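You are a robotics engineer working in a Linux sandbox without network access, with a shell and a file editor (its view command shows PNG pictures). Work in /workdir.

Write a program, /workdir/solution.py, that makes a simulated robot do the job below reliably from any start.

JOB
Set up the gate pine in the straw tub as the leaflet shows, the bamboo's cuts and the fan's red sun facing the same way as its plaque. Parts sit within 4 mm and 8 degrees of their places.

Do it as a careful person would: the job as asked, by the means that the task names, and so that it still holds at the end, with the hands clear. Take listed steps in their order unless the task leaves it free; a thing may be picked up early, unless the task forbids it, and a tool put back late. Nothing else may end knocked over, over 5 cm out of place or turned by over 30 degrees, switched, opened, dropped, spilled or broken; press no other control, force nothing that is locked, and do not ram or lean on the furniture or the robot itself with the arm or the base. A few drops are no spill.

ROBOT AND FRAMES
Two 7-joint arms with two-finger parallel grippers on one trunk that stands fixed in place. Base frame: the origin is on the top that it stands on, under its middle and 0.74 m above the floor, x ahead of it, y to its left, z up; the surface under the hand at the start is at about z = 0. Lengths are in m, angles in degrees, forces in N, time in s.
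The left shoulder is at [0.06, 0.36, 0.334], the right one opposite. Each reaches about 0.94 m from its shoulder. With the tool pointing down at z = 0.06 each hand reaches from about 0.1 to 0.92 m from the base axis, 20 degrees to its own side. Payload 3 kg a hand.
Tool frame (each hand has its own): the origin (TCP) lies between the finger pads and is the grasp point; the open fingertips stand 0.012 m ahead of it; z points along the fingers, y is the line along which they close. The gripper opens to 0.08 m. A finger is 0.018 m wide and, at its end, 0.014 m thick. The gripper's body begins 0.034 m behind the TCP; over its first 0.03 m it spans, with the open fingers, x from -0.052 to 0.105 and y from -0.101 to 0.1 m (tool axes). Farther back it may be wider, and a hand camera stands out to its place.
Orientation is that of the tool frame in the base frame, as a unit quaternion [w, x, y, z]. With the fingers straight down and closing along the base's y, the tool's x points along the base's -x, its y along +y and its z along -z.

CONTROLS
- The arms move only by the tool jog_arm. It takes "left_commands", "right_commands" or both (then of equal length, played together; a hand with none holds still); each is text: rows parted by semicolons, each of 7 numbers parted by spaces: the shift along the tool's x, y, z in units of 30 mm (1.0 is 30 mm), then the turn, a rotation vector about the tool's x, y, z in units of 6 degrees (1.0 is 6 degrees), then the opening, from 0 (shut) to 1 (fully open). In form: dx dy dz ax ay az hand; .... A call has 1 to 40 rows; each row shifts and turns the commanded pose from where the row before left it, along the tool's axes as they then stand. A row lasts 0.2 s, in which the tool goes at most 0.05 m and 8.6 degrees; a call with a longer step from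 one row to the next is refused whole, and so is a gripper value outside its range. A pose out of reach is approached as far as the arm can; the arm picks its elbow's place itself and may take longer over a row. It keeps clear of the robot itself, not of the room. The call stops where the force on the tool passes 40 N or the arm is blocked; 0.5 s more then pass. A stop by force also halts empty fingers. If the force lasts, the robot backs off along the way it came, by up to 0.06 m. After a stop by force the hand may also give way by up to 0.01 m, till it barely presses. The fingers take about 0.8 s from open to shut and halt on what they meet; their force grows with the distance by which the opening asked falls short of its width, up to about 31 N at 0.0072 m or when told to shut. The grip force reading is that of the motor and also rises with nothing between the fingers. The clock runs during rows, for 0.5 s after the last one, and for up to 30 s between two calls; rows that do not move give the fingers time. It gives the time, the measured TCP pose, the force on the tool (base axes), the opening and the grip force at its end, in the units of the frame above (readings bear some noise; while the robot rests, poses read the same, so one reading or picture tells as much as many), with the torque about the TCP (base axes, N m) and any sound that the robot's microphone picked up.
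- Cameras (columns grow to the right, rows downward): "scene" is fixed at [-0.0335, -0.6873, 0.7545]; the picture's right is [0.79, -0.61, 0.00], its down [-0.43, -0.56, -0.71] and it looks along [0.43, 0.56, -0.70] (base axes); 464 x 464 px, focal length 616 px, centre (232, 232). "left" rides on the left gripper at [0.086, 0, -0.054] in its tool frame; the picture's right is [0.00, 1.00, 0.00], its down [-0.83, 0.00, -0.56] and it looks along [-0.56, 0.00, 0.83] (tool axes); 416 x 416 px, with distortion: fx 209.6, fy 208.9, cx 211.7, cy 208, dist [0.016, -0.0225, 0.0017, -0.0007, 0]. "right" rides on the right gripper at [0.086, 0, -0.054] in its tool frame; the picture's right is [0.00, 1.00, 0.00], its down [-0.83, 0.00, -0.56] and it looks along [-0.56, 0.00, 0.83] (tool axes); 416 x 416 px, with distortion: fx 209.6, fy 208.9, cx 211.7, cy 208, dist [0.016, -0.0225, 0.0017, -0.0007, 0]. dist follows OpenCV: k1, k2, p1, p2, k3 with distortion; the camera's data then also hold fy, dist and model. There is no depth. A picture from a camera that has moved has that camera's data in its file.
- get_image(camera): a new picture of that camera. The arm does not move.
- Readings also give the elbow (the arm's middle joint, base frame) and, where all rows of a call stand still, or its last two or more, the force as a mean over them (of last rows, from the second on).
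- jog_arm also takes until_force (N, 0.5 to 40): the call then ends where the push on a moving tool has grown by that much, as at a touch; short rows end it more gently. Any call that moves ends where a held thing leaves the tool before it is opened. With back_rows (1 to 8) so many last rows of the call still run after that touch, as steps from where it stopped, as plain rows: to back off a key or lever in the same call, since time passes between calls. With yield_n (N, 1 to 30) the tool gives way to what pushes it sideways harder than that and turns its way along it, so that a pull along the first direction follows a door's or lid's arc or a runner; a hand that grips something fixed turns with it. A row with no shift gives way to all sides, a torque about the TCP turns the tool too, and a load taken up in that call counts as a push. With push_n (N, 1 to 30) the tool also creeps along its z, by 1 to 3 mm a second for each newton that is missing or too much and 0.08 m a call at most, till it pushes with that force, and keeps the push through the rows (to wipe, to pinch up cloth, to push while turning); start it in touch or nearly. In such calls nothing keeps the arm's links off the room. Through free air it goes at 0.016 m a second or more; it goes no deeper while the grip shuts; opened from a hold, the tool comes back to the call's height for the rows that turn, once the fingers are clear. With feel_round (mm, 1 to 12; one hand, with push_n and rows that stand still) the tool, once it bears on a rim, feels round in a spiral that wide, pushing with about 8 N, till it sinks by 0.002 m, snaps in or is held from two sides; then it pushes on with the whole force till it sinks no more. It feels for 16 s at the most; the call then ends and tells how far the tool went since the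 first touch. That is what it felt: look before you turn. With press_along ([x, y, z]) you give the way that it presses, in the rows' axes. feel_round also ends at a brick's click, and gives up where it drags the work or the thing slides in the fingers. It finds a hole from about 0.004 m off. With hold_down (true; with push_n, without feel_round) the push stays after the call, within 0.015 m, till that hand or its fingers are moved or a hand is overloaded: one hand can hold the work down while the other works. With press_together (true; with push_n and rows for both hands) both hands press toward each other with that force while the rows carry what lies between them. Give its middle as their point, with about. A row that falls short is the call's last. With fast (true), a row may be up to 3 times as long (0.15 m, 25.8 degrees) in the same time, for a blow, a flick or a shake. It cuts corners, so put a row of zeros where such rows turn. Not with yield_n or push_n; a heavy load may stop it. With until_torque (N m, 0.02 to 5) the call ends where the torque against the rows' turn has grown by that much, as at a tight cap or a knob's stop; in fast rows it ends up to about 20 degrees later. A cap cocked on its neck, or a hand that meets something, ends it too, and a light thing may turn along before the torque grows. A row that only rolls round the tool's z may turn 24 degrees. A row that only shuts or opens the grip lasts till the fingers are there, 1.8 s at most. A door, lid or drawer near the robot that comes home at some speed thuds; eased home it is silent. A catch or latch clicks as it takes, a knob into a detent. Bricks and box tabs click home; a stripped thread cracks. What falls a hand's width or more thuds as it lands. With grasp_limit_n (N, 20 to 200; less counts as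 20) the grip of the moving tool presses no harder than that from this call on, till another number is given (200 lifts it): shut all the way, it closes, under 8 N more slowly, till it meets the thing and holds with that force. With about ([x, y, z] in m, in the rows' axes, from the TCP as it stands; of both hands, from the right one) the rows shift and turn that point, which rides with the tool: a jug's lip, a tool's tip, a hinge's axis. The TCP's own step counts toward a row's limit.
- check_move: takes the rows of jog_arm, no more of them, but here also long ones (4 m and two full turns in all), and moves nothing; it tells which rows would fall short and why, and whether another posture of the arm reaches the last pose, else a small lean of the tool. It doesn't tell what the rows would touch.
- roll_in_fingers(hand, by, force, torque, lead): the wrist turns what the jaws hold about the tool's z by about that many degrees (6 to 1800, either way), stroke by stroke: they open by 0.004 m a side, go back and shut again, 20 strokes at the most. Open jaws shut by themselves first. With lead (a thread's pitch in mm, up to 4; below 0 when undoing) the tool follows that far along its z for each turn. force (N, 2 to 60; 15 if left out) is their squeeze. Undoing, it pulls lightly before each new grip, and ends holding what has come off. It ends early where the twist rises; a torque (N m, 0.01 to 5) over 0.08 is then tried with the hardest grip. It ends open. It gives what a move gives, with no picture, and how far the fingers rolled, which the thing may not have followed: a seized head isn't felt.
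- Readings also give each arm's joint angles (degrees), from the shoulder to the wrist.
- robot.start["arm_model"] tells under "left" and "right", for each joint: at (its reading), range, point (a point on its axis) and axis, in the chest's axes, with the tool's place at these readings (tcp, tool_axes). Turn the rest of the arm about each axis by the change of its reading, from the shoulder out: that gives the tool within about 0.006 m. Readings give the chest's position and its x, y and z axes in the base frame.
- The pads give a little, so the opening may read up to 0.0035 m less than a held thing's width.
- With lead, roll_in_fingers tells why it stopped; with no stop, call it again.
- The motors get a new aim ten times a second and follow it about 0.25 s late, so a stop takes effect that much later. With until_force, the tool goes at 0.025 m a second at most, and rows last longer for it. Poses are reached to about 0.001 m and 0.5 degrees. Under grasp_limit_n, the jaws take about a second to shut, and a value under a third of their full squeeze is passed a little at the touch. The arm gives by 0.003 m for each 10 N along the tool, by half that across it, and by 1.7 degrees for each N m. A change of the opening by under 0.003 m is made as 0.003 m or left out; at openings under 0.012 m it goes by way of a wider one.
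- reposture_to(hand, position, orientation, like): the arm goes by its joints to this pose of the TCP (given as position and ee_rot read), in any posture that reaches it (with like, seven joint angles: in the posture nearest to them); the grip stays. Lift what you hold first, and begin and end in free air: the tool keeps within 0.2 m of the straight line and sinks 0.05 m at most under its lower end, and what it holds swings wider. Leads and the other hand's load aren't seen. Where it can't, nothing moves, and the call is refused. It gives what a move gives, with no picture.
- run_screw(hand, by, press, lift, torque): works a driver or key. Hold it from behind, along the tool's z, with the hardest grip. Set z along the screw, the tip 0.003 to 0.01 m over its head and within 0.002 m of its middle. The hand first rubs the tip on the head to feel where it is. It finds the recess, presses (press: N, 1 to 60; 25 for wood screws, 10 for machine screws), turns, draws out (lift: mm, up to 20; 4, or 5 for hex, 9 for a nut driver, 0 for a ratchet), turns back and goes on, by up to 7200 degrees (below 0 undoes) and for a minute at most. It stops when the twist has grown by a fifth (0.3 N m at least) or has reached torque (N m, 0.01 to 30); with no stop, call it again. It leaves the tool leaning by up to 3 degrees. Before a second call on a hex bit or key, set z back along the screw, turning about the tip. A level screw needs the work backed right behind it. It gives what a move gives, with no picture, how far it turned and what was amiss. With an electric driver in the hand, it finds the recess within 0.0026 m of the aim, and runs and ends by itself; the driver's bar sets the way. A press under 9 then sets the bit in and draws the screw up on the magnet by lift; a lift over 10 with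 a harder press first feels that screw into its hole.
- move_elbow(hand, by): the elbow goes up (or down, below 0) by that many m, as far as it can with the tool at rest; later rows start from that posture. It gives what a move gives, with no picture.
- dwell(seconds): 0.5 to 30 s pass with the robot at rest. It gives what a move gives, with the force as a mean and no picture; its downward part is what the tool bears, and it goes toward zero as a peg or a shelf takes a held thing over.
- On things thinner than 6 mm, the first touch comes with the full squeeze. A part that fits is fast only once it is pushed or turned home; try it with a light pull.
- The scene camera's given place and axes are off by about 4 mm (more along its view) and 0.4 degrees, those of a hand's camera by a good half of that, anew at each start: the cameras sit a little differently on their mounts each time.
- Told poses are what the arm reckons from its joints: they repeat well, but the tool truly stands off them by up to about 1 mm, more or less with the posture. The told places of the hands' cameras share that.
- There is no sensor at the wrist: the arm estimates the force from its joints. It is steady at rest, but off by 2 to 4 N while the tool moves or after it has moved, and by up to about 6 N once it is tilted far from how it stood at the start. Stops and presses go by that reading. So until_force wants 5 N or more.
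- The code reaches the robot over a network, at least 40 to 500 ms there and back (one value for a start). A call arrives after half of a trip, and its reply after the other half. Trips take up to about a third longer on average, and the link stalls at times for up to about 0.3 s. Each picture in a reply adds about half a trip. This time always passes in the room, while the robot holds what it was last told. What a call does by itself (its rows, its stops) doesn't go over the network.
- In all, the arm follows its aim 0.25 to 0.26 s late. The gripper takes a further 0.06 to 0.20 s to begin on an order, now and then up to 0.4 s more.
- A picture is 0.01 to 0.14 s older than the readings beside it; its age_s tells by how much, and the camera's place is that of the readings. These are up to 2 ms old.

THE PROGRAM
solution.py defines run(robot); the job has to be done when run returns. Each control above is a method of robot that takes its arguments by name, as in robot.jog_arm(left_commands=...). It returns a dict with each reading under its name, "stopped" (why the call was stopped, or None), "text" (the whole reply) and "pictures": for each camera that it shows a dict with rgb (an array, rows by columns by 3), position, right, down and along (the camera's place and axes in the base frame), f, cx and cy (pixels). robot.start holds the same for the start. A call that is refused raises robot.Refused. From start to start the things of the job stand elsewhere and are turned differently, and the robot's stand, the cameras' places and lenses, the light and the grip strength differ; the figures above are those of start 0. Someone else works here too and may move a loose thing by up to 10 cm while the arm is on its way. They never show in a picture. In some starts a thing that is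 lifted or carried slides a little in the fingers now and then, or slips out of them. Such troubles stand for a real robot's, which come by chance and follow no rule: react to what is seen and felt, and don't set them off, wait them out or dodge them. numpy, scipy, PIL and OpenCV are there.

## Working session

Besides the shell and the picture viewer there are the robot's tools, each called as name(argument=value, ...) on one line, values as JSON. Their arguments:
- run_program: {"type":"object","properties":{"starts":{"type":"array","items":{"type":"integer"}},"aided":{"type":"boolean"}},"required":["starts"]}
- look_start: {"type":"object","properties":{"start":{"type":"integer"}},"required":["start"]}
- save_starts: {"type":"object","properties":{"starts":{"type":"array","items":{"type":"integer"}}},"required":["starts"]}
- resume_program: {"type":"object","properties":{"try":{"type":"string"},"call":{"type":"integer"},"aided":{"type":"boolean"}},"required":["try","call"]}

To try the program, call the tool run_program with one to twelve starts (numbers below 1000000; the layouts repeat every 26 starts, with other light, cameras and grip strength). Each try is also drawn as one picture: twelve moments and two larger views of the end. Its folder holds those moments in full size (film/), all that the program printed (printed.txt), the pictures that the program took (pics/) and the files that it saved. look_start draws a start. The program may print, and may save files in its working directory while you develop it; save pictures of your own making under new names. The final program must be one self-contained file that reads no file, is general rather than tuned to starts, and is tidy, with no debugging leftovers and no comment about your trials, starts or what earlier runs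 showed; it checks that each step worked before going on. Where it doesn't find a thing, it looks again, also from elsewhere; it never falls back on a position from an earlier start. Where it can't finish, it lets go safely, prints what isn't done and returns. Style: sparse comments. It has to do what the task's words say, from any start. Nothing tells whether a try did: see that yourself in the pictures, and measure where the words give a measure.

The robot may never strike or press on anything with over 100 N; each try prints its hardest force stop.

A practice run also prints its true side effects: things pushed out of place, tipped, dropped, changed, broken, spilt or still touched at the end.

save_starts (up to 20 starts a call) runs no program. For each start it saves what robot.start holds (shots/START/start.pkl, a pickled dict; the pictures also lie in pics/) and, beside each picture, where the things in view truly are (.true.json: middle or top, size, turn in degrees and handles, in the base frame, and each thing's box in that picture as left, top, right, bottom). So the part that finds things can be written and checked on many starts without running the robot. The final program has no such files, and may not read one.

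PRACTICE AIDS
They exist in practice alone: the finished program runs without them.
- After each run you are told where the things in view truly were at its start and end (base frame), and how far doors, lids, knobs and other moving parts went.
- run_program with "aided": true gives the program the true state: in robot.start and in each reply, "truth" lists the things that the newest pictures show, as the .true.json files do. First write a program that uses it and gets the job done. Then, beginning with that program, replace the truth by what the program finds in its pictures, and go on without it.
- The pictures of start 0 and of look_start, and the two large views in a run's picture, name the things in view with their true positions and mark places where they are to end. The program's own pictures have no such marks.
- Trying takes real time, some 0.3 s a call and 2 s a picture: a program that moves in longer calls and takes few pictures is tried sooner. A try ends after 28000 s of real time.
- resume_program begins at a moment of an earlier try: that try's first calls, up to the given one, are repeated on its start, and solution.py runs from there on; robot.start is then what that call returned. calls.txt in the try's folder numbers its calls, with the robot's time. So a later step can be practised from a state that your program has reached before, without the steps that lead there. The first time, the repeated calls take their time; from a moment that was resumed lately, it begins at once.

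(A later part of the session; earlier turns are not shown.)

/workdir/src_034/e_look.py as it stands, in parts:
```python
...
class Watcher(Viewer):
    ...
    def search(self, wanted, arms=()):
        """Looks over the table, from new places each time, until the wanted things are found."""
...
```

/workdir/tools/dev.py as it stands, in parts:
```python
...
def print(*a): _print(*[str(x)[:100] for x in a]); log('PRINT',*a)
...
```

```bash
cd /workdir; sed -n 234,305p runs/036_start423/spy.txt | cut -c1-260; sed -n 950,990p runs/036_start423/spy.txt | grep "^##" | cut -c1-200
```

```text
## ===== medium pole medium pole t=448
178 jog_arm {'left_commands': '-0.2519 0.0423 -0.2042 -0.0081 -0.0153 0.0074 1.0000'} t=451.4 p=[0.2817, 0.0395, 0.2029] q=[-20, -29, 89, 142, -7, 62, -152] w=0.0799 F=[0.6, 1.4, -1.0]  
179 reposture_to {'hand': 'left', 'like': [27, 36, 9, 90, 25, 113, -14]} t=455.6 p=[0.4082, 0.0012, 0.225] q=[27, 36, 9, 90, 25, 113, -14] w=0.0799 F=[-0.6, -4.5, -1.2]  
180 reposture_to {'hand': 'left', 'like': [0, -55, 0, 125, 0, 100, 0]} t=459.1 p=[0.3032, 0.3602, 0.6035] q=[1, -55, 0, 125, 0, 100, 1] w=0.0799 F=[-0.1, -0.8, -1.7]  
181 reposture_to {'hand': 'left', 'like': [-8, 23, -5, 120, 29, 91, -45]} t=462.3 p=[0.4742, 0.3547, 0.1553] q=[-8, 23, -5, 120, 29, 91, -45] w=0.0799 F=[-0.8, -2.4, -0.1]  
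182 get_image {'camera': 'left'} shot 46
183 reposture_to {'hand': 'left', 'like': [1, -55, 0, 125, 0, 100, 1]} t=466.2 p=[0.3031, 0.3605, 0.6028] q=[1, -55, 0, 125, 0, 100, 1] w=0.0799 F=[-1.4, -0.9, -1.2]  
184 reposture_to {'hand': 'left', 'like': [3, 26, 20, 112, -13, 99, -71]} t=469.3 p=[0.4565, 0.2313, 0.1751] q=[4, 26, 19, 112, -12, 99, -71] w=0.0799 F=[-1.0, -2.9, -1.8]  
185 jog_arm {'left_commands': '3 rows'} t=470.7 p=[0.4564, 0.2592, 0.1627] q=[2, 25, 18, 114, -14, 96, -73] w=0.0799 F=[-2.0, -2.2, -1.0]  
186 get_image {'camera': 'left'} shot 47
## fit medium pole [46, 47] ok q [0.7, 0.67] sd [0.72, 0.63, 0.42] 0.5 e[-0.1, -1.3, 0.8] t0.5 y-0.1 tub 
## plan_pick medium pole medium pole left price 4.2 at [0.0, 0.0, 150.0] lean 38 w28 cpu 2
187 jog_arm {'left_commands': '2 rows'} t=476.8 p=[0.4565, 0.259, 0.1627] q=[2, 25, 18, 114, -14, 96, -73] w=0.042 F=[-1.9, -2.3, -0.9]  
188 jog_arm {'left_commands': '3 rows'} t=478.2 p=[0.4562, 0.232, 0.177] q=[4, 25, 19, 112, -13, 99, -72] w=0.042 F=[-0.9, -1.5, -1.4]  
189 reposture_to {'hand': 'left', 'like': [-84, -35, 63, 150, 59, 88, 26]} t=481.4 p=[0.4122, 0.3726, 0.233] q=[-80, -32, 60, 150, 57, 85, 28] w=0.042 F=[-1.2, -3.6, -0.5]  
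190 jog_arm {'left_commands': '2 rows'} t=482.6 p=[0.4098, 0.3536, 0.2097] q=[-79, -30, 63, 153, 60, 80, 28] w=0.042 F=[-1.0, -0.8, 0.7]  
191 get_image {'camera': 'left'} shot 48
192 jog_arm {'left_commands': '17 rows', 'until_force': 12} t=487.1 p=[0.4071, 0.3144, 0.1587] q=[-80, -25, 74, 156, 67, 70, 27] w=0.042 F=[-0.9, -0.2, 0.5]  
193 jog_arm {'left_commands': '2 rows'} t=488.5 p=[0.407, 0.3144, 0.1587] q=[-80, -25, 74, 156, 67, 70, 27] w=0.0269 F=[-1.0, -0.1, 0.3]  
194 jog_arm {'left_commands': '8 rows'} t=490.8 p=[0.4062, 0.3142, 0.2176] q=[-71, -34, 61, 155, 64, 82, 31] w=0.0269 F=[-0.7, -1.3, -0.5]  
195 get_image {'camera': 'right'} shot 49
## plan_place left price 3.3 at [-0.0, 0.0, 150.0] lean 38 w28 
## insert
196 jog_arm {'left_commands': '2 rows'} t=492.5 p=[0.4062, 0.3143, 0.2375] q=[-70, -37, 58, 154, 63, 86, 33] w=0.0269 F=[-0.3, -1.6, 0.1]  
197 reposture_to {'hand': 'left', 'like': [-39, -38, 39, 157, -35, 44, -1]} t=496.6 p=[0.453, 0.4489, 0.3331] q=[-39, -38, 40, 157, -34, 44, -2] w=0.0269 F=[-2.9, -0.5, -0.6]  
- reposture_to {'hand': 'left', 'like': [-8, -38, 21, 159, -132, 3, -36]} REFUSED it found no way there; nothing moved
198 reposture_to {'hand': 'left', 'like': [-23, -38, 30, 158, -83, 23, -19]} t=498.9 p=[0.5022, 0.3385, 0.3688] q=[-22, -38, 29, 158, -83, 24, -19] w=0.0269 F=[-3.1, 1.2, 1.7]  
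199 reposture_to {'hand': 'left', 'like': [-8, -38, 21, 159, -132, 3, -36]} t=501.2 p=[0.4409, 0.2409, 0.3243] q=[-8, -38, 21, 159, -132, 3, -36] w=0.0269 F=[-1.5, 2.3, 0.3]  
200 reposture_to {'hand': 'left', 'like': [10, -32, 18, 157, -146, -19, -30]} t=502.6 p=[0.3279, 0.151, 0.2785] q=[9, -32, 18, 157, -146, -19, -30] w=0.0269 F=[-0.4, 0.8, 0.2]  
201 jog_arm {'left_commands': '2 rows'} t=503.8 p=[0.3289, 0.1255, 0.2645] q=[9, -29, 23, 156, -144, -15, -29] w=0.0269 F=[-1.8, 0.4, 0.7]  
202 get_image {'camera': 'left'} shot 50
203 reposture_to {'hand': 'right', 'like': [10, -15, 22, 135, 52, 70, -31]} t=506.5 p=[0.3773, -0.007, 0.3587] q=[11, -15, 22, 135, 52, 70, -31] w=0.0799 F=[0.9, 0.5, -1.4]  
204 get_image {'camera': 'right'} shot 51
205 reposture_to {'hand': 'right', 'like': [0, -55, 0, 125, 0, 100, 0]} t=509.4 p=[0.3034, -0.3602, 0.603] q=[0, -55, 0, 125, 0, 100, 0] w=0.0799 F=[3.5, 1.4, -2.3]  
206 reposture_to {'hand': 'right', 'like': [-4, 35, 40, 102, 40, 87, 81]} t=512.8 p=[0.4434, 0.0595, 0.2607] q=[-3, 35, 39, 102, 40, 88, 81] w=0.0799 F=[0.9, 1.3, -1.8]  
207 get_image {'camera': 'right'} shot 52
## fit medium pole [51, 52, 50] ok q [0.59, 0.8, 0.44] sd [0.5, 0.55, 0.4] 0.9 e[-1.1, -0.6, 0.0] t-0.0 y-0.8 tub e[0.6, -1.8, -0.5] t0.0 y0.1
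## gauge 4.4
## plan_place left price 3.8 at [0.0, 2.0, 151.0] lean 38 w28 again
208 jog_arm {'left_commands': '7 rows', 'until_force': 10} t=518.8 p=[0.3417, 0.1049, 0.2413] q=[3, -23, 33, 153, -141, -10, -28] w=0.0269 F=[-1.1, 0.7, 1.0]  
209 get_image {'camera': 'right'} shot 53
210 jog_arm {'left_commands': '10 rows', 'until_force': 8} t=521.2 p=[0.3422, 0.1051, 0.225] q=[5, -20, 31, 154, -142, -7, -28] w=0.0269 F=[-0.7, 1.8, 1.3]  stopped in row 6 (left hand): the force on the tool changed by as much as was asked; the commanded pose
211 jog_arm {'left_commands': '2 rows', 'push_n': 6, 'feel_round': 4, 'press_along': [-0.6178482562186467, 0.013713426196324402, 0.7861777624872986]} t=532.9 p=[0.3438, 0.1063, 0.1807] q=[15, -12, 23, 155, -149, 3, -22] w=0.0266 F=[-1.5, -0.5, 1.5]  stopped in
## FEEL : the force on the tool passed its limit at 40 N (the readings
212 jog_arm {'left_commands': '5 rows', 'until_force': 8} t=534.6 p=[0.3449, 0.1062, 0.2006] q=[12, -15, 24, 155, -146, -1, -25] w=0.0266 F=[-0.4, -0.4, -0.5]  
213 jog_arm {'left_commands': '2 rows'} t=536.1 p=[0.3449, 0.1062, 0.2005] q=[12, -15, 24, 155, -146, -1, -25] w=0.0367 F=[-0.5, -0.1, -0.2]  
214 jog_arm {'left_commands': '13 rows'} t=539.4 p=[0.3262, 0.1163, 0.2534] q=[8, -27, 28, 155, -144, -13, -26] w=0.0367 F=[-0.7, 1.1, -0.6]  
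215 jog_arm {'left_commands': '2 rows'} t=540.6 p=[0.3101, 0.1261, 0.2763] q=[6, -35, 27, 157, -141, -20, -29] w=0.0367 F=[0.2, -0.6, 0.9]  
216 reposture_to {'hand': 'left', 'like': [3, -45, 14, 141, -70, 40, -15]} t=543.3 p=[0.4936, 0.279, 0.6137] q=[2, -45, 14, 141, -70, 39, -15] w=0.0367 F=[-1.4, 1.2, 0.6]  
217 reposture_to {'hand': 'left', 'like': [0, -55, 0, 125, 0, 100, 0]} t=545.9 p=[0.3027, 0.3595, 0.6033] q=[0, -55, 0, 125, 0, 100, 0] w=0.0367 F=[-1.2, -1.7, -0.4]  
218 jog_arm {'left_commands': '2 rows'} t=547.4 p=[0.3039, 0.3601, 0.6031] q=[0, -55, 0, 125, 0, 100, 0] w=0.0799 F=[-1.7, -1.5, 0.3]  
219 reposture_to {'hand': 'right', 'like': [0, -55, 0, 125, 0, 100, 0]} t=550.8 p=[0.3038, -0.3599, 0.6029] q=[1, -55, 0, 125, 0, 100, 0] w=0.0799 F=[0.7, 1.7, -3.3]  
220 reposture_to {'hand': 'left', 'like': [14, -36, 39, 137, -32, 70, 36]} t=553.3 p=[0.3764, 0.0934, 0.4596] q=[13, -36, 39, 137, -32, 70, 36] w=0.0799 F=[-1.8, 1.1, 0.2]  
221 reposture_to {'hand': 'left', 'like': [22, -13, 53, 154, -54, 60, 66]} t=554.9 p=[0.2832, 0.0532, 0.2149] q=[22, -13, 53, 154, -54, 60, 66] w=0.0799 F=[0.4, 0.0, 0.8]  
222 jog_arm {'left_commands': '-0.0176 0.0015 0.3416 0.0227 -0.0138 -0.0407 1.0000'} t=555.8 p=[0.2916, 0.056, 0.2094] q=[21, -12, 53, 154, -56, 59, 67] w=0.0799 F=[-2.5, 0.5, 0.7]  
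223 get_image {'camera': 'left'} shot 54
224 jog_arm {'left_commands': '0.0030 -0.0089 -0.3363 0.0073 0.0052 0.0058 1.0000'} t=557.4 p=[0.2841, 0.0523, 0.2149] q=[22, -13, 53, 154, -54, 60, 66] w=0.0799 F=[-1.6, 1.5, 0.1]  
225 reposture_to {'hand': 'left', 'like': [13, 3, 55, 128, -30, 87, -57]} t=561.4 p=[0.3012, 0.022, 0.2613] q=[19, 3, 49, 128, -29, 87, -58] w=0.0799 F=[-3.7, -1.2, -1.7]  
226 reposture_to {'hand': 'left', 'like': [8, 13, 57, 127, -27, 91, -101]} t=563.4 p=[0.2948, 0.0465, 0.2234] q=[10, 12, 56, 127, -27, 91, -102] w=0.0799 F=[-0.7, -0.9, -0.7]  
227 jog_arm {'left_commands': '2 rows'} t=564.5 p=[0.3124, 0.0461, 0.2144] q=[10, 15, 54, 126, -30, 91, -101] w=0.0799 F=[-2.4, -0.5, 0.1]  
228 get_image {'camera': 'left'} shot 55
## fit medium pole [54, 55] NO q [0.67, 0.67] sd [0.53, 1.2, 0.23] 0.7 e[0.7, -1.7, 0.9] t0.7 y-0.8 tub e[1.0, -1.2, -0.5] t0.0 y0.0
229 jog_arm {'left_commands': '2 rows'} t=568.5 p=[0.2945, 0.0459, 0.2221] q=[10, 12, 55, 127, -27, 91, -102] w=0.0799 F=[-1.5, -1.4, -0.9]  
230 reposture_to {'hand': 'left', 'like': [20, 25, 59, 133, -35, 102, -41]} t=571.1 p=[0.2051, 0.0767, 0.1755] q=[21, 24, 58, 133, -35, 102, -42] w=0.0799 F=[-1.6, -0.4, -0.6]  
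231 reposture_to {'hand': 'left', 'like': [25, 23, 55, 138, -62, 100, -46]} t=572.6 p=[0.2784, 0.0567, 0.1711] q=[25, 23, 55, 138, -62, 100, -46] w=0.0799 F=[-0.9, 0.0, -0.9]  
232 jog_arm {'left_commands': '-0.2826 -0.0717 -0.1384 -0.0544 0.0266 -0.0176 1.0000'} t=573.6 p=[0.2695, 0.0567, 0.1673] q=[26, 24, 55, 138, -61, 100, -45] w=0.0799 F=[-0.2, 0.2, -0.1]  
233 get_image {'camera': 'left'} shot 56
## fit medium pole [54, 55, 56] ok q [0.67, 0.65, 0.71] sd [0.46, 0.58, 0.18] 0.4 e[0.7, -1.6, 0.9] t0.7 y0.3 tub e[1.2, -1.2, -0.5] t0.0 y0.1
## misfit medium pole 0.65 [ 0.4 -0.8  0.9] 5.2
## plan_pick medium pole medium pole right price 6.1 at [0.0, 0.0, 150.0] lean 38 w28 cpu 3
234 jog_arm {'left_commands': '0.2654 0.0545 0.1594 -0.0069 -0.0011 0.0287 1.0000'} t=581.2 p=[0.2785, 0.0577, 0.1716] q=[25, 22, 55, 139, -62, 99, -46] w=0.0799 F=[-2.4, 0.8, 0.8]  
235 reposture_to {'hand': 'left', 'like': [21, 24, 58, 133, -35, 102, -42]} t=583.0 p=[0.2049, 0.0764, 0.1758] q=[22, 24, 57, 133, -34, 102, -42] w=0.0799 F=[-1.2, -0.2, -0.1]  
## fit tall pole [167, 168] ok q [0.62, 0.69] sd [0.87, 0.58, 0.39] 0.7 e[-1.8, 0.8, 0.8] t1.0 y1.1 tub e[-0.6, -1.2, -0.5] t0.0 y-0.0
## misfit tall pole 0.30 [-2.6 -2.2  0.3] 1.1
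## ===== medium pole medium pole t=1808
## fit medium pole [169, 170] ok q [0.65, 0.62] sd [0.61, 0.75, 0.42] 0.5 e[-1.2, -1.4, 1.0] t0.8 y-0.8 tub 
## misfit medium pole 0.12 [1.7 0.2 1. ] -0.8
## ===== short pole short pole t=1829
## fit short pole [171, 172] ok q [0.65, 0.73] sd [0.73, 0.89, 0.44] 0.5 e[0.6, -1.0, 2.0] t0.6 y-0.3 tub 
## misfit short pole 0.72 [-1.1 -0.6  1.5] 5.8
## ===== ring ring t=1854
```

```bash
cd /workdir; grep -n -B28 -A12 "no view" runs/036_start412/spy.txt | cut -c1-220; grep -c FEEL runs/03[0-6]*/spy.txt | grep -v ":0"
```

```text
64-46 reposture_to {'hand': 'left', 'like': [0, -55, 0, 125, 0, 100, 0]} t=151.8 p=[0.3041, 0.3601, 0.6031] q=[0, -55, 0, 125, 0, 100, 0] w=0.0799 F=[0.9, 0.2, 0.4]  
65-47 reposture_to {'hand': 'left', 'like': [-24, 22, 25, 119, 6, 96, 81]} t=154.8 p=[0.443, 0.3136, 0.1852] q=[-22, 21, 23, 119, 7, 96, 81] w=0.0799 F=[0.0, -1.1, 3.8]  
66-48 get_image {'camera': 'left'} shot 15
67-## poles ['e[-2.2, -0.8, 1.7] t0.5 y3.8', 'e[-2.5, -0.9, 1.2] t0.9 y-2.6', 'e[-2.0, -0.7, 1.2] t0.6 y1.0']
68-## ===== tall pole tall pole t=155
69-49 reposture_to {'hand': 'left', 'like': [0, -55, 0, 125, 0, 100, 0]} t=162.5 p=[0.3037, 0.36, 0.6032] q=[1, -55, 0, 125, 0, 100, 0] w=0.0799 F=[1.1, -0.3, 1.4]  
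70-50 reposture_to {'hand': 'left', 'like': [0, -25, 36, 151, -9, 67, 95]} t=165.7 p=[0.3653, 0.2083, 0.2633] q=[0, -25, 36, 151, -9, 67, 95] w=0.0799 F=[1.6, -0.2, 2.9]  
71-51 get_image {'camera': 'left'} shot 16
72-52 jog_arm {'left_commands': '-0.1419 0.0918 -0.2816 -0.0166 0.0149 -0.0001 1.0000'} t=167.0 p=[0.3654, 0.2084, 0.2736] q=[0, -27, 36, 150, -8, 68, 94] w=0.0799 F=[0.9, -0.1, 0.3]  
73-53 reposture_to {'hand': 'left', 'like': [1, -55, 0, 125, 0, 100, 0]} t=170.1 p=[0.3034, 0.3595, 0.6035] q=[1, -55, 0, 125, 0, 100, 0] w=0.0799 F=[0.5, -0.2, 0.8]  
74-54 reposture_to {'hand': 'left', 'like': [-24, 21, 25, 119, 7, 96, 81]} t=173.1 p=[0.4413, 0.312, 0.1861] q=[-24, 22, 26, 119, 6, 96, 81] w=0.0799 F=[0.3, -0.1, 2.9]  
75-55 get_image {'camera': 'left'} shot 17
76-## fit tall pole [16, 17] ok q [0.66, 0.68] sd [0.72, 0.73, 0.44] 0.7 e[-2.4, -0.2, 1.8] t0.6 y1.0 tub 
77-## plan_pick tall pole tall pole left price 1.1 at [-1.0, 4.0, 186.0] lean 64 w28 cpu 2
78-56 jog_arm {'left_commands': '2 rows'} t=178.8 p=[0.4413, 0.3121, 0.1862] q=[-24, 21, 26, 119, 6, 96, 81] w=0.0422 F=[0.4, -0.1, 3.1]  
79-57 reposture_to {'hand': 'left', 'like': [-62, -3, 41, 140, 40, 97, 27]} t=180.9 p=[0.3944, 0.3388, 0.2587] q=[-51, -2, 31, 140, 39, 96, 27] w=0.0422 F=[1.8, -1.0, 2.3]  
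80-58 jog_arm {'left_commands': '2 rows'} t=181.9 p=[0.3834, 0.3141, 0.2458] q=[-49, -4, 32, 144, 42, 93, 27] w=0.0422 F=[1.6, -1.0, 2.1]  
81-59 get_image {'camera': 'left'} shot 18
82-60 jog_arm {'left_commands': '17 rows', 'until_force': 12} t=186.4 p=[0.3656, 0.2785, 0.1953] q=[-46, 0, 34, 150, 46, 84, 24] w=0.0422 F=[-0.5, -0.5, 2.1]  
83-61 jog_arm {'left_commands': '2 rows'} t=187.8 p=[0.3656, 0.2786, 0.1953] q=[-46, 0, 34, 150, 46, 84, 24] w=0.027 F=[-0.2, -0.5, 2.3]  
84-62 jog_arm {'left_commands': '8 rows'} t=190.1 p=[0.3652, 0.2774, 0.2553] q=[-45, -10, 32, 149, 47, 94, 27] w=0.0266 F=[-0.5, -1.2, -0.3]  
85-63 get_image {'camera': 'right'} shot 19
86-## plan_place left price 0.6 at [-1.0, 4.0, 186.0] lean 64 w28 
87-## insert
88-64 reposture_to {'hand': 'left', 'like': [-1, -59, 17, 111, 16, 82, -15]} t=195.5 p=[0.2779, 0.1655, 0.7593] q=[72, -50, -3, 109, -36, 92, 26] w=0.0266 F=[0.6, -1.0, 0.0]  
89-65 reposture_to {'hand': 'left', 'like': [-8, -23, 21, 136, 21, 94, 27]} t=198.7 p=[0.3668, 0.2168, 0.3483] q=[-9, -23, 22, 136, 21, 94, 27] w=0.0266 F=[0.2, 0.2, 3.0]  
90-66 reposture_to {'hand': 'left', 'like': [45, 32, 25, 87, -43, 122, -28]} t=201.2 p=[0.3992, -0.0394, 0.3008] q=[44, 32, 25, 87, -43, 122, -28] w=0.0266 F=[2.2, -0.7, 3.6]  
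91-67 get_image {'camera': 'left'} shot 20
92:## PRINT no view of the tall pole
93-68 get_image {'camera': 'right'} shot 21
94-## plan_place left price 3.6 at [-1.0, 4.0, 186.0] lean 64 w28 
95-## insert
96-69 reposture_to {'hand': 'left', 'like': [72, 30, -11, 89, -32, 114, -37]} t=233.7 p=[0.3988, -0.0395, 0.301] q=[71, 30, -9, 89, -32, 115, -37] w=0.0266 F=[1.7, -0.5, 2.5]  
97-70 get_image {'camera': 'left'} shot 22
98-71 reposture_to {'hand': 'right', 'like': [9, -18, 11, 105, 2, 102, -92]} t=237.3 p=[0.4471, -0.2015, 0.5432] q=[10, -18, 10, 105, 2, 102, -92] w=0.0799 F=[-3.3, -1.0, -1.8]  
99-72 reposture_to {'hand': 'right', 'like': [17, 19, 22, 85, 5, 103, -185]} t=240.3 p=[0.4889, -0.0037, 0.388] q=[16, 19, 24, 85, 4, 103, -184] w=0.0799 F=[-1.3, -1.0, -1.4]  
100-73 jog_arm {'right_commands': '0.1447 0.0882 0.3036 0.0222 -0.0245 0.0099 1.0000'} t=241.1 p=[0.4891, -0.0034, 0.3767] q=[15, 19, 24, 86, 4, 102, -185] w=0.0799 F=[-2.7, -0.8, -0.4]  
101-74 get_image {'camera': 'right'} shot 23
102-75 jog_arm {'right_commands': '-0.1329 -0.0957 -0.2865 -0.0162 -0.0053 -0.0209 1.0000'} t=243.1 p=[0.4893, -0.0034, 0.3874] q=[15, 19, 25, 85, 4, 103, -184] w=0.0799 F=[-1.1, -1.4, -2.4]  
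103-76 reposture_to {'hand': 'right', 'like': [30, 21, 2, 82, 11, 108, -101]} t=267.9 p=[0.5041, -0.0275, 0.3701] q=[28, 21, 5, 82, 10, 108, -100] w=0.0799 F=[-2.1, -0.5, -1.8]  
104-77 get_image {'camera': 'right'} shot 24
runs/030_start223/spy.txt:1
runs/032_start256/spy.txt:1
runs/033_start284/spy.txt:1
runs/033_start287/spy.txt:1
runs/033_start302/spy.txt:1
runs/036_start423/spy.txt:1
```

```bash
cd /workdir; for f in $(grep -l FEEL runs/02[6-9]*/spy.txt runs/03[0-6]*/spy.txt); do echo "--- $f"; grep -B6 -A3 FEEL $f | grep -v "get_image" | sed "s/'press_along.*\]}//; s/q=\[[^]]*\]//" | cut -c1-210; done 2>&1 | head -120; grep -l "passed its limit" runs/02[6-9]*/spy.txt runs/03[0-6]*/spy.txt
```

```text
--- runs/026_start139/spy.txt
## gauge 3.8
## plan_place right price 0.7 at [11.0, 1.0, 110.0] lean 90 w6 again
580 jog_arm {'right_commands': '7 rows', 'until_force': 10} t=1187.8 p=[0.2962, 0.1125, 0.2001]  w=0.0046 F=[-2.7, -1.1, -2.5]  
582 jog_arm {'right_commands': '14 rows', 'until_force': 8} t=1190.2 p=[0.2957, 0.1116, 0.1792]  w=0.0046 F=[-2.4, -3.1, -1.7]  stopped in row 7 (right hand): the force on the tool changed by as much as was ask
583 jog_arm {'right_commands': '2 rows', 'push_n': 6, 'feel_round': 4,  t=1212.7 p=[0.2938, 0.1105, 0.1387]  w=0.0046 F=[-0.1, -0.9, 1.3]  
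## FEEL 
584 jog_arm {'right_commands': '0.0288 0.0005 0.0007 0.0000 0.0000 0.0000 0.0000', 'until_force': 8} t=1213.5 p=[0.2937, 0.1102, 0.1387]  w=0.0046 F=[-0.5, 0.4, 0.8]  
--- runs/026_start140/spy.txt
## gauge 7.1
## plan_place right price 0.8 at [5.0, -5.0, 123.0] lean 47 w38 again
461 jog_arm {'right_commands': '8 rows', 'until_force': 10} t=934.0 p=[0.353, 0.0895, 0.2133]  w=0.0366 F=[-0.4, -1.2, 2.1]  
463 jog_arm {'right_commands': '14 rows', 'until_force': 8} t=935.6 p=[0.3528, 0.0896, 0.2084]  w=0.0366 F=[-1.5, -2.0, 2.1]  stopped in row 4 (right hand): the force on the tool changed by as much as was asked
464 jog_arm {'right_commands': '2 rows', 'push_n': 6, 'feel_round': 4,  t=946.5 p=[0.3491, 0.0914, 0.195]  w=0.0366 F=[-0.4, -0.7, 1.1]  stopped in row 2 (right hand): it sank and bears again, or is held from t
## FEEL ): it sank and bears again, or is held from two sides; the com
465 jog_arm {'right_commands': '9 rows', 'until_force': 8} t=947.5 p=[0.3491, 0.0916, 0.1948]  w=0.0366 F=[-1.3, -1.4, 0.6]  stopped in row 2 (right hand): the force on the tool changed by as much as was asked;
466 jog_arm {'right_commands': '8 rows'} t=949.7 p=[0.3322, 0.0972, 0.2385]  w=0.0366 F=[2.2, -2.0, -0.4]  
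## PRINT the pine did not go in
--- runs/026_start160/spy.txt
## gauge 2.5
## plan_place left price 2.2 at [-1.0, 0.0, 97.0] lean 72 w42 again
783 jog_arm {'left_commands': '3 rows', 'until_force': 10} t=1641.7 p=[0.3315, 0.0793, 0.187]  w=0.0395 F=[-2.4, 2.7, 4.1]  
785 jog_arm {'left_commands': '14 rows', 'until_force': 8} t=1643.7 p=[0.3314, 0.0797, 0.1733]  w=0.0394 F=[-1.1, 2.2, 3.9]  stopped in row 6 (left hand): the force on the tool changed by as much as was asked; 
786 jog_arm {'left_commands': '2 rows', 'push_n': 6, 'feel_round': 4,  t=1660.8 p=[0.3307, 0.0802, 0.1727]  w=0.0391 F=[-0.5, -1.5, 10.0]  
## FEEL 
787 jog_arm {'left_commands': '10 rows', 'until_force': 8} t=1661.8 p=[0.3302, 0.0806, 0.1727]  w=0.0391 F=[-2.7, 0.3, 5.2]  stopped in row 2 (left hand): the force on the tool changed by as much as was asked; 
788 jog_arm {'left_commands': '4 rows'} t=1663.2 p=[0.3295, 0.0837, 0.1982]  w=0.0391 F=[-1.1, 1.3, 2.6]  
## PRINT the berry did not go in
--- runs/027_start156/spy.txt
## gauge 5.1
## plan_place left price 0.5 at [-3.0, -2.0, 122.0] lean 54 w38 again
442 jog_arm {'left_commands': '7 rows', 'until_force': 10} t=998.0 p=[0.2695, 0.0435, 0.2122]  w=0.0368 F=[-2.9, -2.1, 0.0]  
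444 jog_arm {'left_commands': '14 rows', 'until_force': 8} t=1000.5 p=[0.269, 0.0424, 0.1936]  w=0.0368 F=[-1.7, -2.5, -1.5]  stopped in row 7 (left hand): the force on the tool changed by as much as was asked;
445 jog_arm {'left_commands': '2 rows', 'push_n': 6, 'feel_round': 4,  t=1017.7 p=[0.2685, 0.0434, 0.1931]  w=0.0368 F=[-1.5, -3.1, 5.3]  
## FEEL 
446 jog_arm {'left_commands': '9 rows', 'until_force': 8} t=1018.7 p=[0.2687, 0.0436, 0.193]  w=0.0368 F=[-3.9, -2.7, -0.9]  stopped in row 2 (left hand): the force on the tool changed by as much as was asked; 
447 jog_arm {'left_commands': '8 rows'} t=1021.0 p=[0.2721, 0.0648, 0.2374]  w=0.0368 F=[-1.2, -2.8, -1.1]  
## PRINT the pine did not go in
--- runs/028_start174/spy.txt
## gauge 3.8
## plan_place right price 2.9 at [0.0, 1.0, 149.0] lean 39 w28 again
153 jog_arm {'right_commands': '8 rows', 'until_force': 10} t=405.8 p=[0.1876, -0.0527, 0.2389]  w=0.0267 F=[2.4, 1.8, -0.5]  
155 jog_arm {'right_commands': '11 rows', 'until_force': 8} t=408.1 p=[0.1875, -0.053, 0.2236]  w=0.0267 F=[0.3, 2.3, -0.1]  stopped in row 6 (right hand): the force on the tool changed by as much as was asked;
156 jog_arm {'right_commands': '2 rows', 'push_n': 6, 'feel_round': 4,  t=417.9 p=[0.1888, -0.0558, 0.179]  w=0.0267 F=[0.3, 1.5, 0.6]  stopped in row 2 (right hand): it sank and bears again, or is held from tw
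## FEEL ): it sank and bears again, or is held from two sides; the com
157 jog_arm {'right_commands': '3 rows', 'until_force': 8} t=419.1 p=[0.1889, -0.0559, 0.1939]  w=0.0267 F=[-0.1, 2.4, -2.3]  
--- runs/028_start177/spy.txt
## gauge 7.4
## plan_place left price 0.5 at [2.0, -0.0, 193.0] lean 41 w28 again
637 jog_arm {'left_commands': '7 rows', 'until_force': 10} t=1500.0 p=[0.3737, -0.0101, 0.2825]  w=0.0264 F=[-1.7, 2.6, 2.8]  
639 jog_arm {'left_commands': '14 rows', 'until_force': 8} t=1502.8 p=[0.3723, -0.0106, 0.2575]  w=0.0264 F=[-1.1, 1.9, 4.0]  stopped in row 9 (left hand): the force on the tool changed by as much as was asked;
640 jog_arm {'left_commands': '2 rows', 'push_n': 6, 'feel_round': 4,  t=1519.9 p=[0.3715, -0.0106, 0.2571]  w=0.0264 F=[0.1, -0.9, 7.6]  
## FEEL 
641 jog_arm {'left_commands': '7 rows', 'until_force': 8} t=1521.0 p=[0.3717, -0.0104, 0.2572]  w=0.0264 F=[-1.0, -0.1, 3.6]  stopped in row 2 (left hand): the force on the tool changed by as much as was asked;
642 jog_arm {'left_commands': '9 rows'} t=1523.6 p=[0.3944, -0.0102, 0.3073]  w=0.0264 F=[-0.8, 1.0, 3.1]  
## PRINT the tall pole did not go in
--
## gauge 1.7
## plan_place left price 3.0 at [1.0, -0.0, 192.0] lean 41 w28 again
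661 jog_arm {'left_commands': '7 rows', 'until_force': 10} t=1562.4 p=[0.3724, -0.0101, 0.2821]  w=0.0264 F=[0.6, 0.9, 2.6]  
663 jog_arm {'left_commands': '14 rows', 'until_force': 8} t=1565.2 p=[0.3736, -0.0101, 0.257]  w=0.0264 F=[0.0, 0.8, 5.2]  stopped in row 8 (left hand): the force on the tool changed by as much as was asked; t
664 jog_arm {'left_commands': '2 rows', 'push_n': 6, 'feel_round': 4,  t=1582.3 p=[0.373, -0.0104, 0.257]  w=0.0264 F=[-0.8, -0.4, 6.2]  
## FEEL 
665 jog_arm {'left_commands': '8 rows', 'until_force': 8} t=1583.5 p=[0.3727, -0.0099, 0.257]  w=0.0264 F=[-0.7, 2.4, 3.4]  stopped in row 2 (left hand): the force on the tool changed by as much as was asked; t
666 jog_arm {'left_commands': '9 rows'} t=1585.9 p=[0.3947, -0.0103, 0.3063]  w=0.0264 F=[-0.2, 0.3, 2.6]  
## PRINT the tall pole did not go in
--- runs/029_start180/spy.txt
## gauge 7.8
## plan_place right price 0.7 at [1.0, 1.0, 117.0] lean 65 w28 again
180 jog_arm {'right_commands': '7 rows', 'until_force': 10} t=434.5 p=[0.3136, -0.022, 0.2075]  w=0.0268 F=[1.1, 0.4, 0.1]  
182 jog_arm {'right_commands': '14 rows', 'until_force': 8} t=436.8 p=[0.3142, -0.0216, 0.1919]  w=0.0268 F=[1.6, -0.6, 0.1]  stopped in row 7 (right hand): the force on the tool changed by as much as was asked
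183 jog_arm {'right_commands': '2 rows', 'push_n': 6, 'feel_round': 4,  t=453.9 p=[0.3143, -0.0218, 0.1904]  w=0.0265 F=[2.6, 0.3, 6.3]  
## FEEL 
184 jog_arm {'right_commands': '9 rows', 'until_force': 8} t=455.0 p=[0.3136, -0.0223, 0.1897]  w=0.0265 F=[0.1, 0.0, -0.4]  stopped in row 2 (right hand): the force on the tool changed by as much as was asked;
185 jog_arm {'right_commands': '8 rows'} t=457.4 p=[0.3292, -0.0066, 0.2331]  w=0.0265 F=[1.5, 0.6, -1.6]  
## PRINT the short pole did not go in
--
## gauge 4.9
## plan_place right price 3.5 at [2.0, 1.0, 117.0] lean 64 w28 again
231 jog_arm {'right_commands': '7 rows', 'until_force': 10} t=548.3 p=[0.3135, -0.021, 0.2065]  w=0.0263 F=[1.6, 0.2, -0.7]  
233 jog_arm {'right_commands': '14 rows', 'until_force': 8} t=550.6 p=[0.3135, -0.0215, 0.1918]  w=0.0263 F=[1.3, -0.2, -0.1]  stopped in row 7 (right hand): the force on the tool changed by as much as was aske
234 jog_arm {'right_commands': '2 rows', 'push_n': 6, 'feel_round': 4,  t=563.9 p=[0.3171, -0.021, 0.1468]  w=0.0263 F=[1.6, -0.1, 0.5]  stopped in row 2 (right hand): it sank and bears again, or is held from t
## FEEL ): it sank and bears again, or is held from two sides; the com
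235 jog_arm {'right_commands': '0.0128 -0.0001 -0.0063 0.0000 0.0000 0.0000 0.0000', 'until_force': 8} t=564.7 p=[0.3171, -0.021, 0.1468]  w=0.0263 F=[1.7, -0.1, 0.1]  
--- runs/029_start196/spy.txt
## gauge 3.7
## plan_place right price 2.0 at [-4.0, -1.0, 58.0] lean 76 w10 again
377 jog_arm {'right_commands': '8 rows', 'until_force': 10} t=818.4 p=[0.3608, 0.0272, 0.1469]  w=0.0087 F=[2.1, 0.3, -1.3]  
379 jog_arm {'right_commands': '10 rows', 'until_force': 8} t=820.7 p=[0.3607, 0.0267, 0.1312]  w=0.0087 F=[1.2, -0.8, -1.6]  stopped in row 7 (right hand): the force on the tool changed by as much as was asked
380 jog_arm {'right_commands': '2 rows', 'push_n': 6, 'feel_round': 4,  t=831.9 p=[0.3597, 0.0261, 0.0911]  w=0.0087 F=[2.7, 0.6, -1.0]  stopped in row 2 (right hand): it sank and bears again, or is held from t
## FEEL ): it sank and bears again, or is held from two sides; the com
381 jog_arm {'right_commands': '4 rows', 'until_force': 8} t=833.2 p=[0.3595, 0.0262, 0.1079]  w=0.0087 F=[2.0, 0.5, -2.0]  
--
## gauge 1.6
## plan_place left price 3.0 at [-1.0, 0.0, 80.0] lean 89 w39 again
579 jog_arm {'left_commands': '7 rows', 'until_force': 10} t=1357.8 p=[0.4461, 0.1031, 0.1702]  w=0.0375 F=[2.5, 0.7, -0.9]  
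581 jog_arm {'left_commands': '10 rows', 'until_force': 8} t=1360.1 p=[0.4459, 0.1031, 0.1554]  w=0.0375 F=[3.4, -1.7, 0.4]  stopped in row 7 (left hand): the force on the tool changed by as much as was asked; 
582 jog_arm {'left_commands': '2 rows', 'push_n': 6, 'feel_round': 4,  t=1377.3 p=[0.4456, 0.1036, 0.1551]  w=0.0361 F=[0.7, -2.9, 2.4]  
## FEEL 
583 jog_arm {'left_commands': '5 rows', 'until_force': 8} t=1378.4 p=[0.4458, 0.1034, 0.1551]  w=0.0361 F=[1.2, -0.4, 0.4]  stopped in row 2 (left hand): the force on the tool changed by as much as was asked; t
584 jog_arm {'left_commands': '7 rows'} t=1380.4 p=[0.4676, 0.1061, 0.1956]  w=0.0361 F=[2.3, -1.9, -2.6]  
## PRINT the cabbage did not go in
--- runs/030_start223/spy.txt
## gauge 1.1
## plan_place right price 1.8 at [0.0, -4.0, 93.0] lean 91 w28 again
151 jog_arm {'right_commands': '7 rows', 'until_force': 10} t=406.6 p=[0.4049, 0.1007, 0.1831]  w=0.0266 F=[-2.8, -1.2, -1.1]  
153 jog_arm {'right_commands': '10 rows', 'until_force': 8} t=409.5 p=[0.4054, 0.1, 0.1643]  w=0.0266 F=[-2.4, 0.7, -0.6]  stopped in row 7 (right hand): the force on the tool changed by as much as was asked; t
154 jog_arm {'right_commands': '2 rows', 'push_n': 6, 'feel_round': 4,  t=430.8 p=[0.4056, 0.1014, 0.126]  w=0.0265 F=[-4.5, -3.5, 5.7]  
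## FEEL 
155 jog_arm {'right_commands': '4 rows', 'until_force': 8} t=432.6 p=[0.4057, 0.1011, 0.1427]  w=0.0265 F=[-2.7, -0.6, -0.7]  
--- runs/032_start256/spy.txt
## plan_place None again
## plan_place right price 2.8 at [2.0, -1.0, 95.0] lean 66 w28 
175 jog_arm {'right_commands': '7 rows', 'until_force': 10} t=508.9 p=[0.4008, 0.0236, 0.1851]  w=0.0266 F=[-1.1, 4.3, -1.8]  
177 jog_arm {'right_commands': '14 rows', 'until_force': 8} t=511.8 p=[0.4004, 0.0245, 0.1675]  w=0.0266 F=[0.1, 5.1, -1.9]  stopped in row 7 (right hand): the force on the tool changed by as much as was asked;
178 jog_arm {'right_commands': '2 rows', 'push_n': 6, 'feel_round': 4,  t=534.7 p=[0.3972, 0.0259, 0.1246]  w=0.0263 F=[0.6, 0.0, 3.4]  
## FEEL 
179 jog_arm {'right_commands': '0.0192 -0.0002 -0.0087 0.0000 0.0000 0.0000 0.0000', 'until_force': 8} t=535.7 p=[0.3973, 0.0259, 0.1246]  w=0.0263 F=[-0.3, -0.4, 1.7]  
--- runs/033_start284/spy.txt
## gauge 4.2
runs/030_start215/spy.txt
runs/030_start225/spy.txt
runs/036_start423/spy.txt
```

```bash
cd /workdir; for d in runs/02[4-9]* runs/03*; do s=$(grep -h "slipped" $d/printed.txt | tr '\n' ';'); [ -n "$s" ] && echo "$(basename $d) $s => $(tail -1 $d/printed.txt | cut -c1-50)"; done; echo; for d in runs/02[4-9]* runs/03*; do tail -1 $d/printed.txt | grep -q "set up" || echo "$(basename $d) $(tail -1 $d/printed.txt | cut -c1-80)"; done
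```

```text
024_start121 the ring slipped out of the right hand; => The gate pine is set up.
025_start126 the berry slipped out of the left hand; => The gate pine is set up.
026_start122 the medium pole slipped out of the right hand; => The gate pine is set up.
026_start142 the pine slipped out of the right hand; => The gate pine is set up.
026_start143 the cabbage slipped out of the right hand; => The gate pine is set up.
026_start160 the tall pole slipped out of the left hand; => The gate pine is set up.
028_start177 the tall pole slipped out of the left hand; => Not done: tall pole, medium pole, short pole, left
028_start179 the tall pole slipped out of the right hand;the pine slipped out of the right hand; => The gate pine is set up.
029_start198 the medium pole slipped out of the right hand; => Not done: fan, cabbage, berry
030_start208 the berry slipped out of the right hand; => The gate pine is set up.
032_start238 the ring slipped out of the right hand; => The gate pine is set up.
032_start242 the pine slipped out of the right hand; => The gate pine is set up.
032_start252 the ring slipped out of the right hand; => The gate pine is set up.
033_start276 the medium pole slipped out of the right hand;the medium pole slipped out of the right hand; => The gate pine is set up.
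033_start277 the medium pole slipped out of the right hand; => The gate pine is set up.
033_start278 the tall pole slipped out of the right hand;the tall pole slipped out of the left hand; => The gate pine is set up.
034_start407 the medium pole slipped out of the right hand; => The gate pine is set up.
034_start411 the medium pole slipped out of the right hand; => Not done: medium pole, short pole, left pine, righ
036_start415 the ring slipped out of the left hand; => The gate pine is set up.
036_start421 the fan slipped out of the left hand; => The gate pine is set up.

024_start118 Not done: cabbage, berry
024_start120 Not done: fan, cabbage, berry
025_start118 Not done: cabbage, berry
025_start122 Not done: left pine, right pine, fan, cabbage, berry
026_start139 Not done: berry
028_start176 TypeError: can't multiply sequence by non-int of type 'numpy.bool'
028_start177 Not done: tall pole, medium pole, short pole, left pine, right pine, fan, cabbag
029_start198 Not done: fan, cabbage, berry
029_start203 Not done: short pole, left pine, right pine, fan, cabbage, berry, ring
031_start215 13 [0.4852, 0.0253, 0.0309] [0.3, -3.1, 4.9] [0.21, 0.22, -0.32] [0.2959, -0.26,
032_start235 Not done: short pole, left pine, right pine, fan, cabbage, berry, ring
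032_start254 Not done: cabbage, berry
034_start411 Not done: medium pole, short pole, left pine, right pine, fan, cabbage, berry, r
```

```bash
cd /workdir; cat > /tmp/s.py <<'E'
import glob,re,collections
for f in sorted(glob.glob('runs/02[6-9]*/spy.txt')+glob.glob('runs/03*/spy.txt')):
    seq=[];cur=None
    for l in open(f):
        if l.startswith('## ====='): cur=[' '.join(l.split()[2:-1]),[],0]; seq.append(cur)
        elif l.startswith('## misfit') and cur: cur[1].append((float(re.search(r'misfit \D+([\d.]+)',l).group(1)),l.split()[-1]))
        elif l.startswith('## plan_pick') and cur: cur[2]+=1
    if len(seq)<18: continue
    out=[(s[0].split()[0],s[1]) for s in seq[9:] if s[1] and (s[1][0][0]>.6 or len(s[1])>1)]
    redo=[(s[0].split()[0],s[1]) for s in seq[:9] if len([m for m in s[1]])>1 and 'ring' not in s[0]]
    if out or redo: print(f[5:17],'FINAL',out,'FIRST',redo)
E
python3 /tmp/s.py | cut -c1-260
```

```text
026_start140 FINAL [('ring', [(0.87, '0.0'), (1.04, '0.1'), (0.94, '0.0'), (1.0, '0.1'), (1.03, '-0.0'), (1.02, '-0.1'), (0.99, '-0.1')])] FIRST [('fan', [(3.18, '25.4'), (2.24, '-17.9'), (0.05, '-0.1')])]
027_start162 FINAL [] FIRST [('fan', [(4.84, '38.7'), (3.95, '31.6'), (0.09, '0.4')])]
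027_start165 FINAL [] FIRST [('pine', [(0.66, '0.0'), (0.74, '-0.1'), (0.46, '0.0')])]
027_start166 FINAL [] FIRST [('fan', [(0.98, '7.8'), (0.21, '1.7')])]
027_start167 FINAL [] FIRST [('pine', [(0.58, '-0.4'), (0.23, '0.4')])]
027_start168 FINAL [('tall', [(0.8, '6.4'), (0.11, '0.8')])] FIRST []
028_start171 FINAL [] FIRST [('fan', [(0.95, '7.6'), (0.06, '-0.5')])]
028_start172 FINAL [] FIRST [('fan', [(2.07, '16.6'), (4.68, '37.4'), (0.08, '0.2')])]
028_start179 FINAL [] FIRST [('medium', [(0.82, '6.6'), (0.13, '-0.1')])]
029_start180 FINAL [] FIRST [('short', [(1.0, '-8.0'), (0.12, '-0.9')])]
029_start183 FINAL [('ring', [(0.71, '-0.1')])] FIRST []
029_start194 FINAL [('tall', [(0.63, '5.0')])] FIRST []
029_start196 FINAL [] FIRST [('cabbage', [(1.4, '0.6'), (0.25, '-0.0')])]
029_start202 FINAL [('ring', [(0.77, '-0.1')])] FIRST []
032_start250 FINAL [('ring', [(0.61, '-0.5')])] FIRST []
032_start255 FINAL [] FIRST [('pine', [(0.59, '0.1'), (0.17, '0.0')])]
032_start256 FINAL [('short', [(0.78, '-6.2')])] FIRST []
035_start406 FINAL [('ring', [(0.61, '-0.2')])] FIRST []
035_start411 FINAL [('tall', [(0.61, '4.9')])] FIRST []
036_start416 FINAL [('ring', [(0.76, '1.1')])] FIRST []
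036_start423 FINAL [('short', [(0.72, '5.8')])] FIRST [('medium', [(0.65, '5.2'), (0.08, '-0.0')])]
```

```bash
cd /workdir; cp -r src src_036
```

```text
(no output)
```

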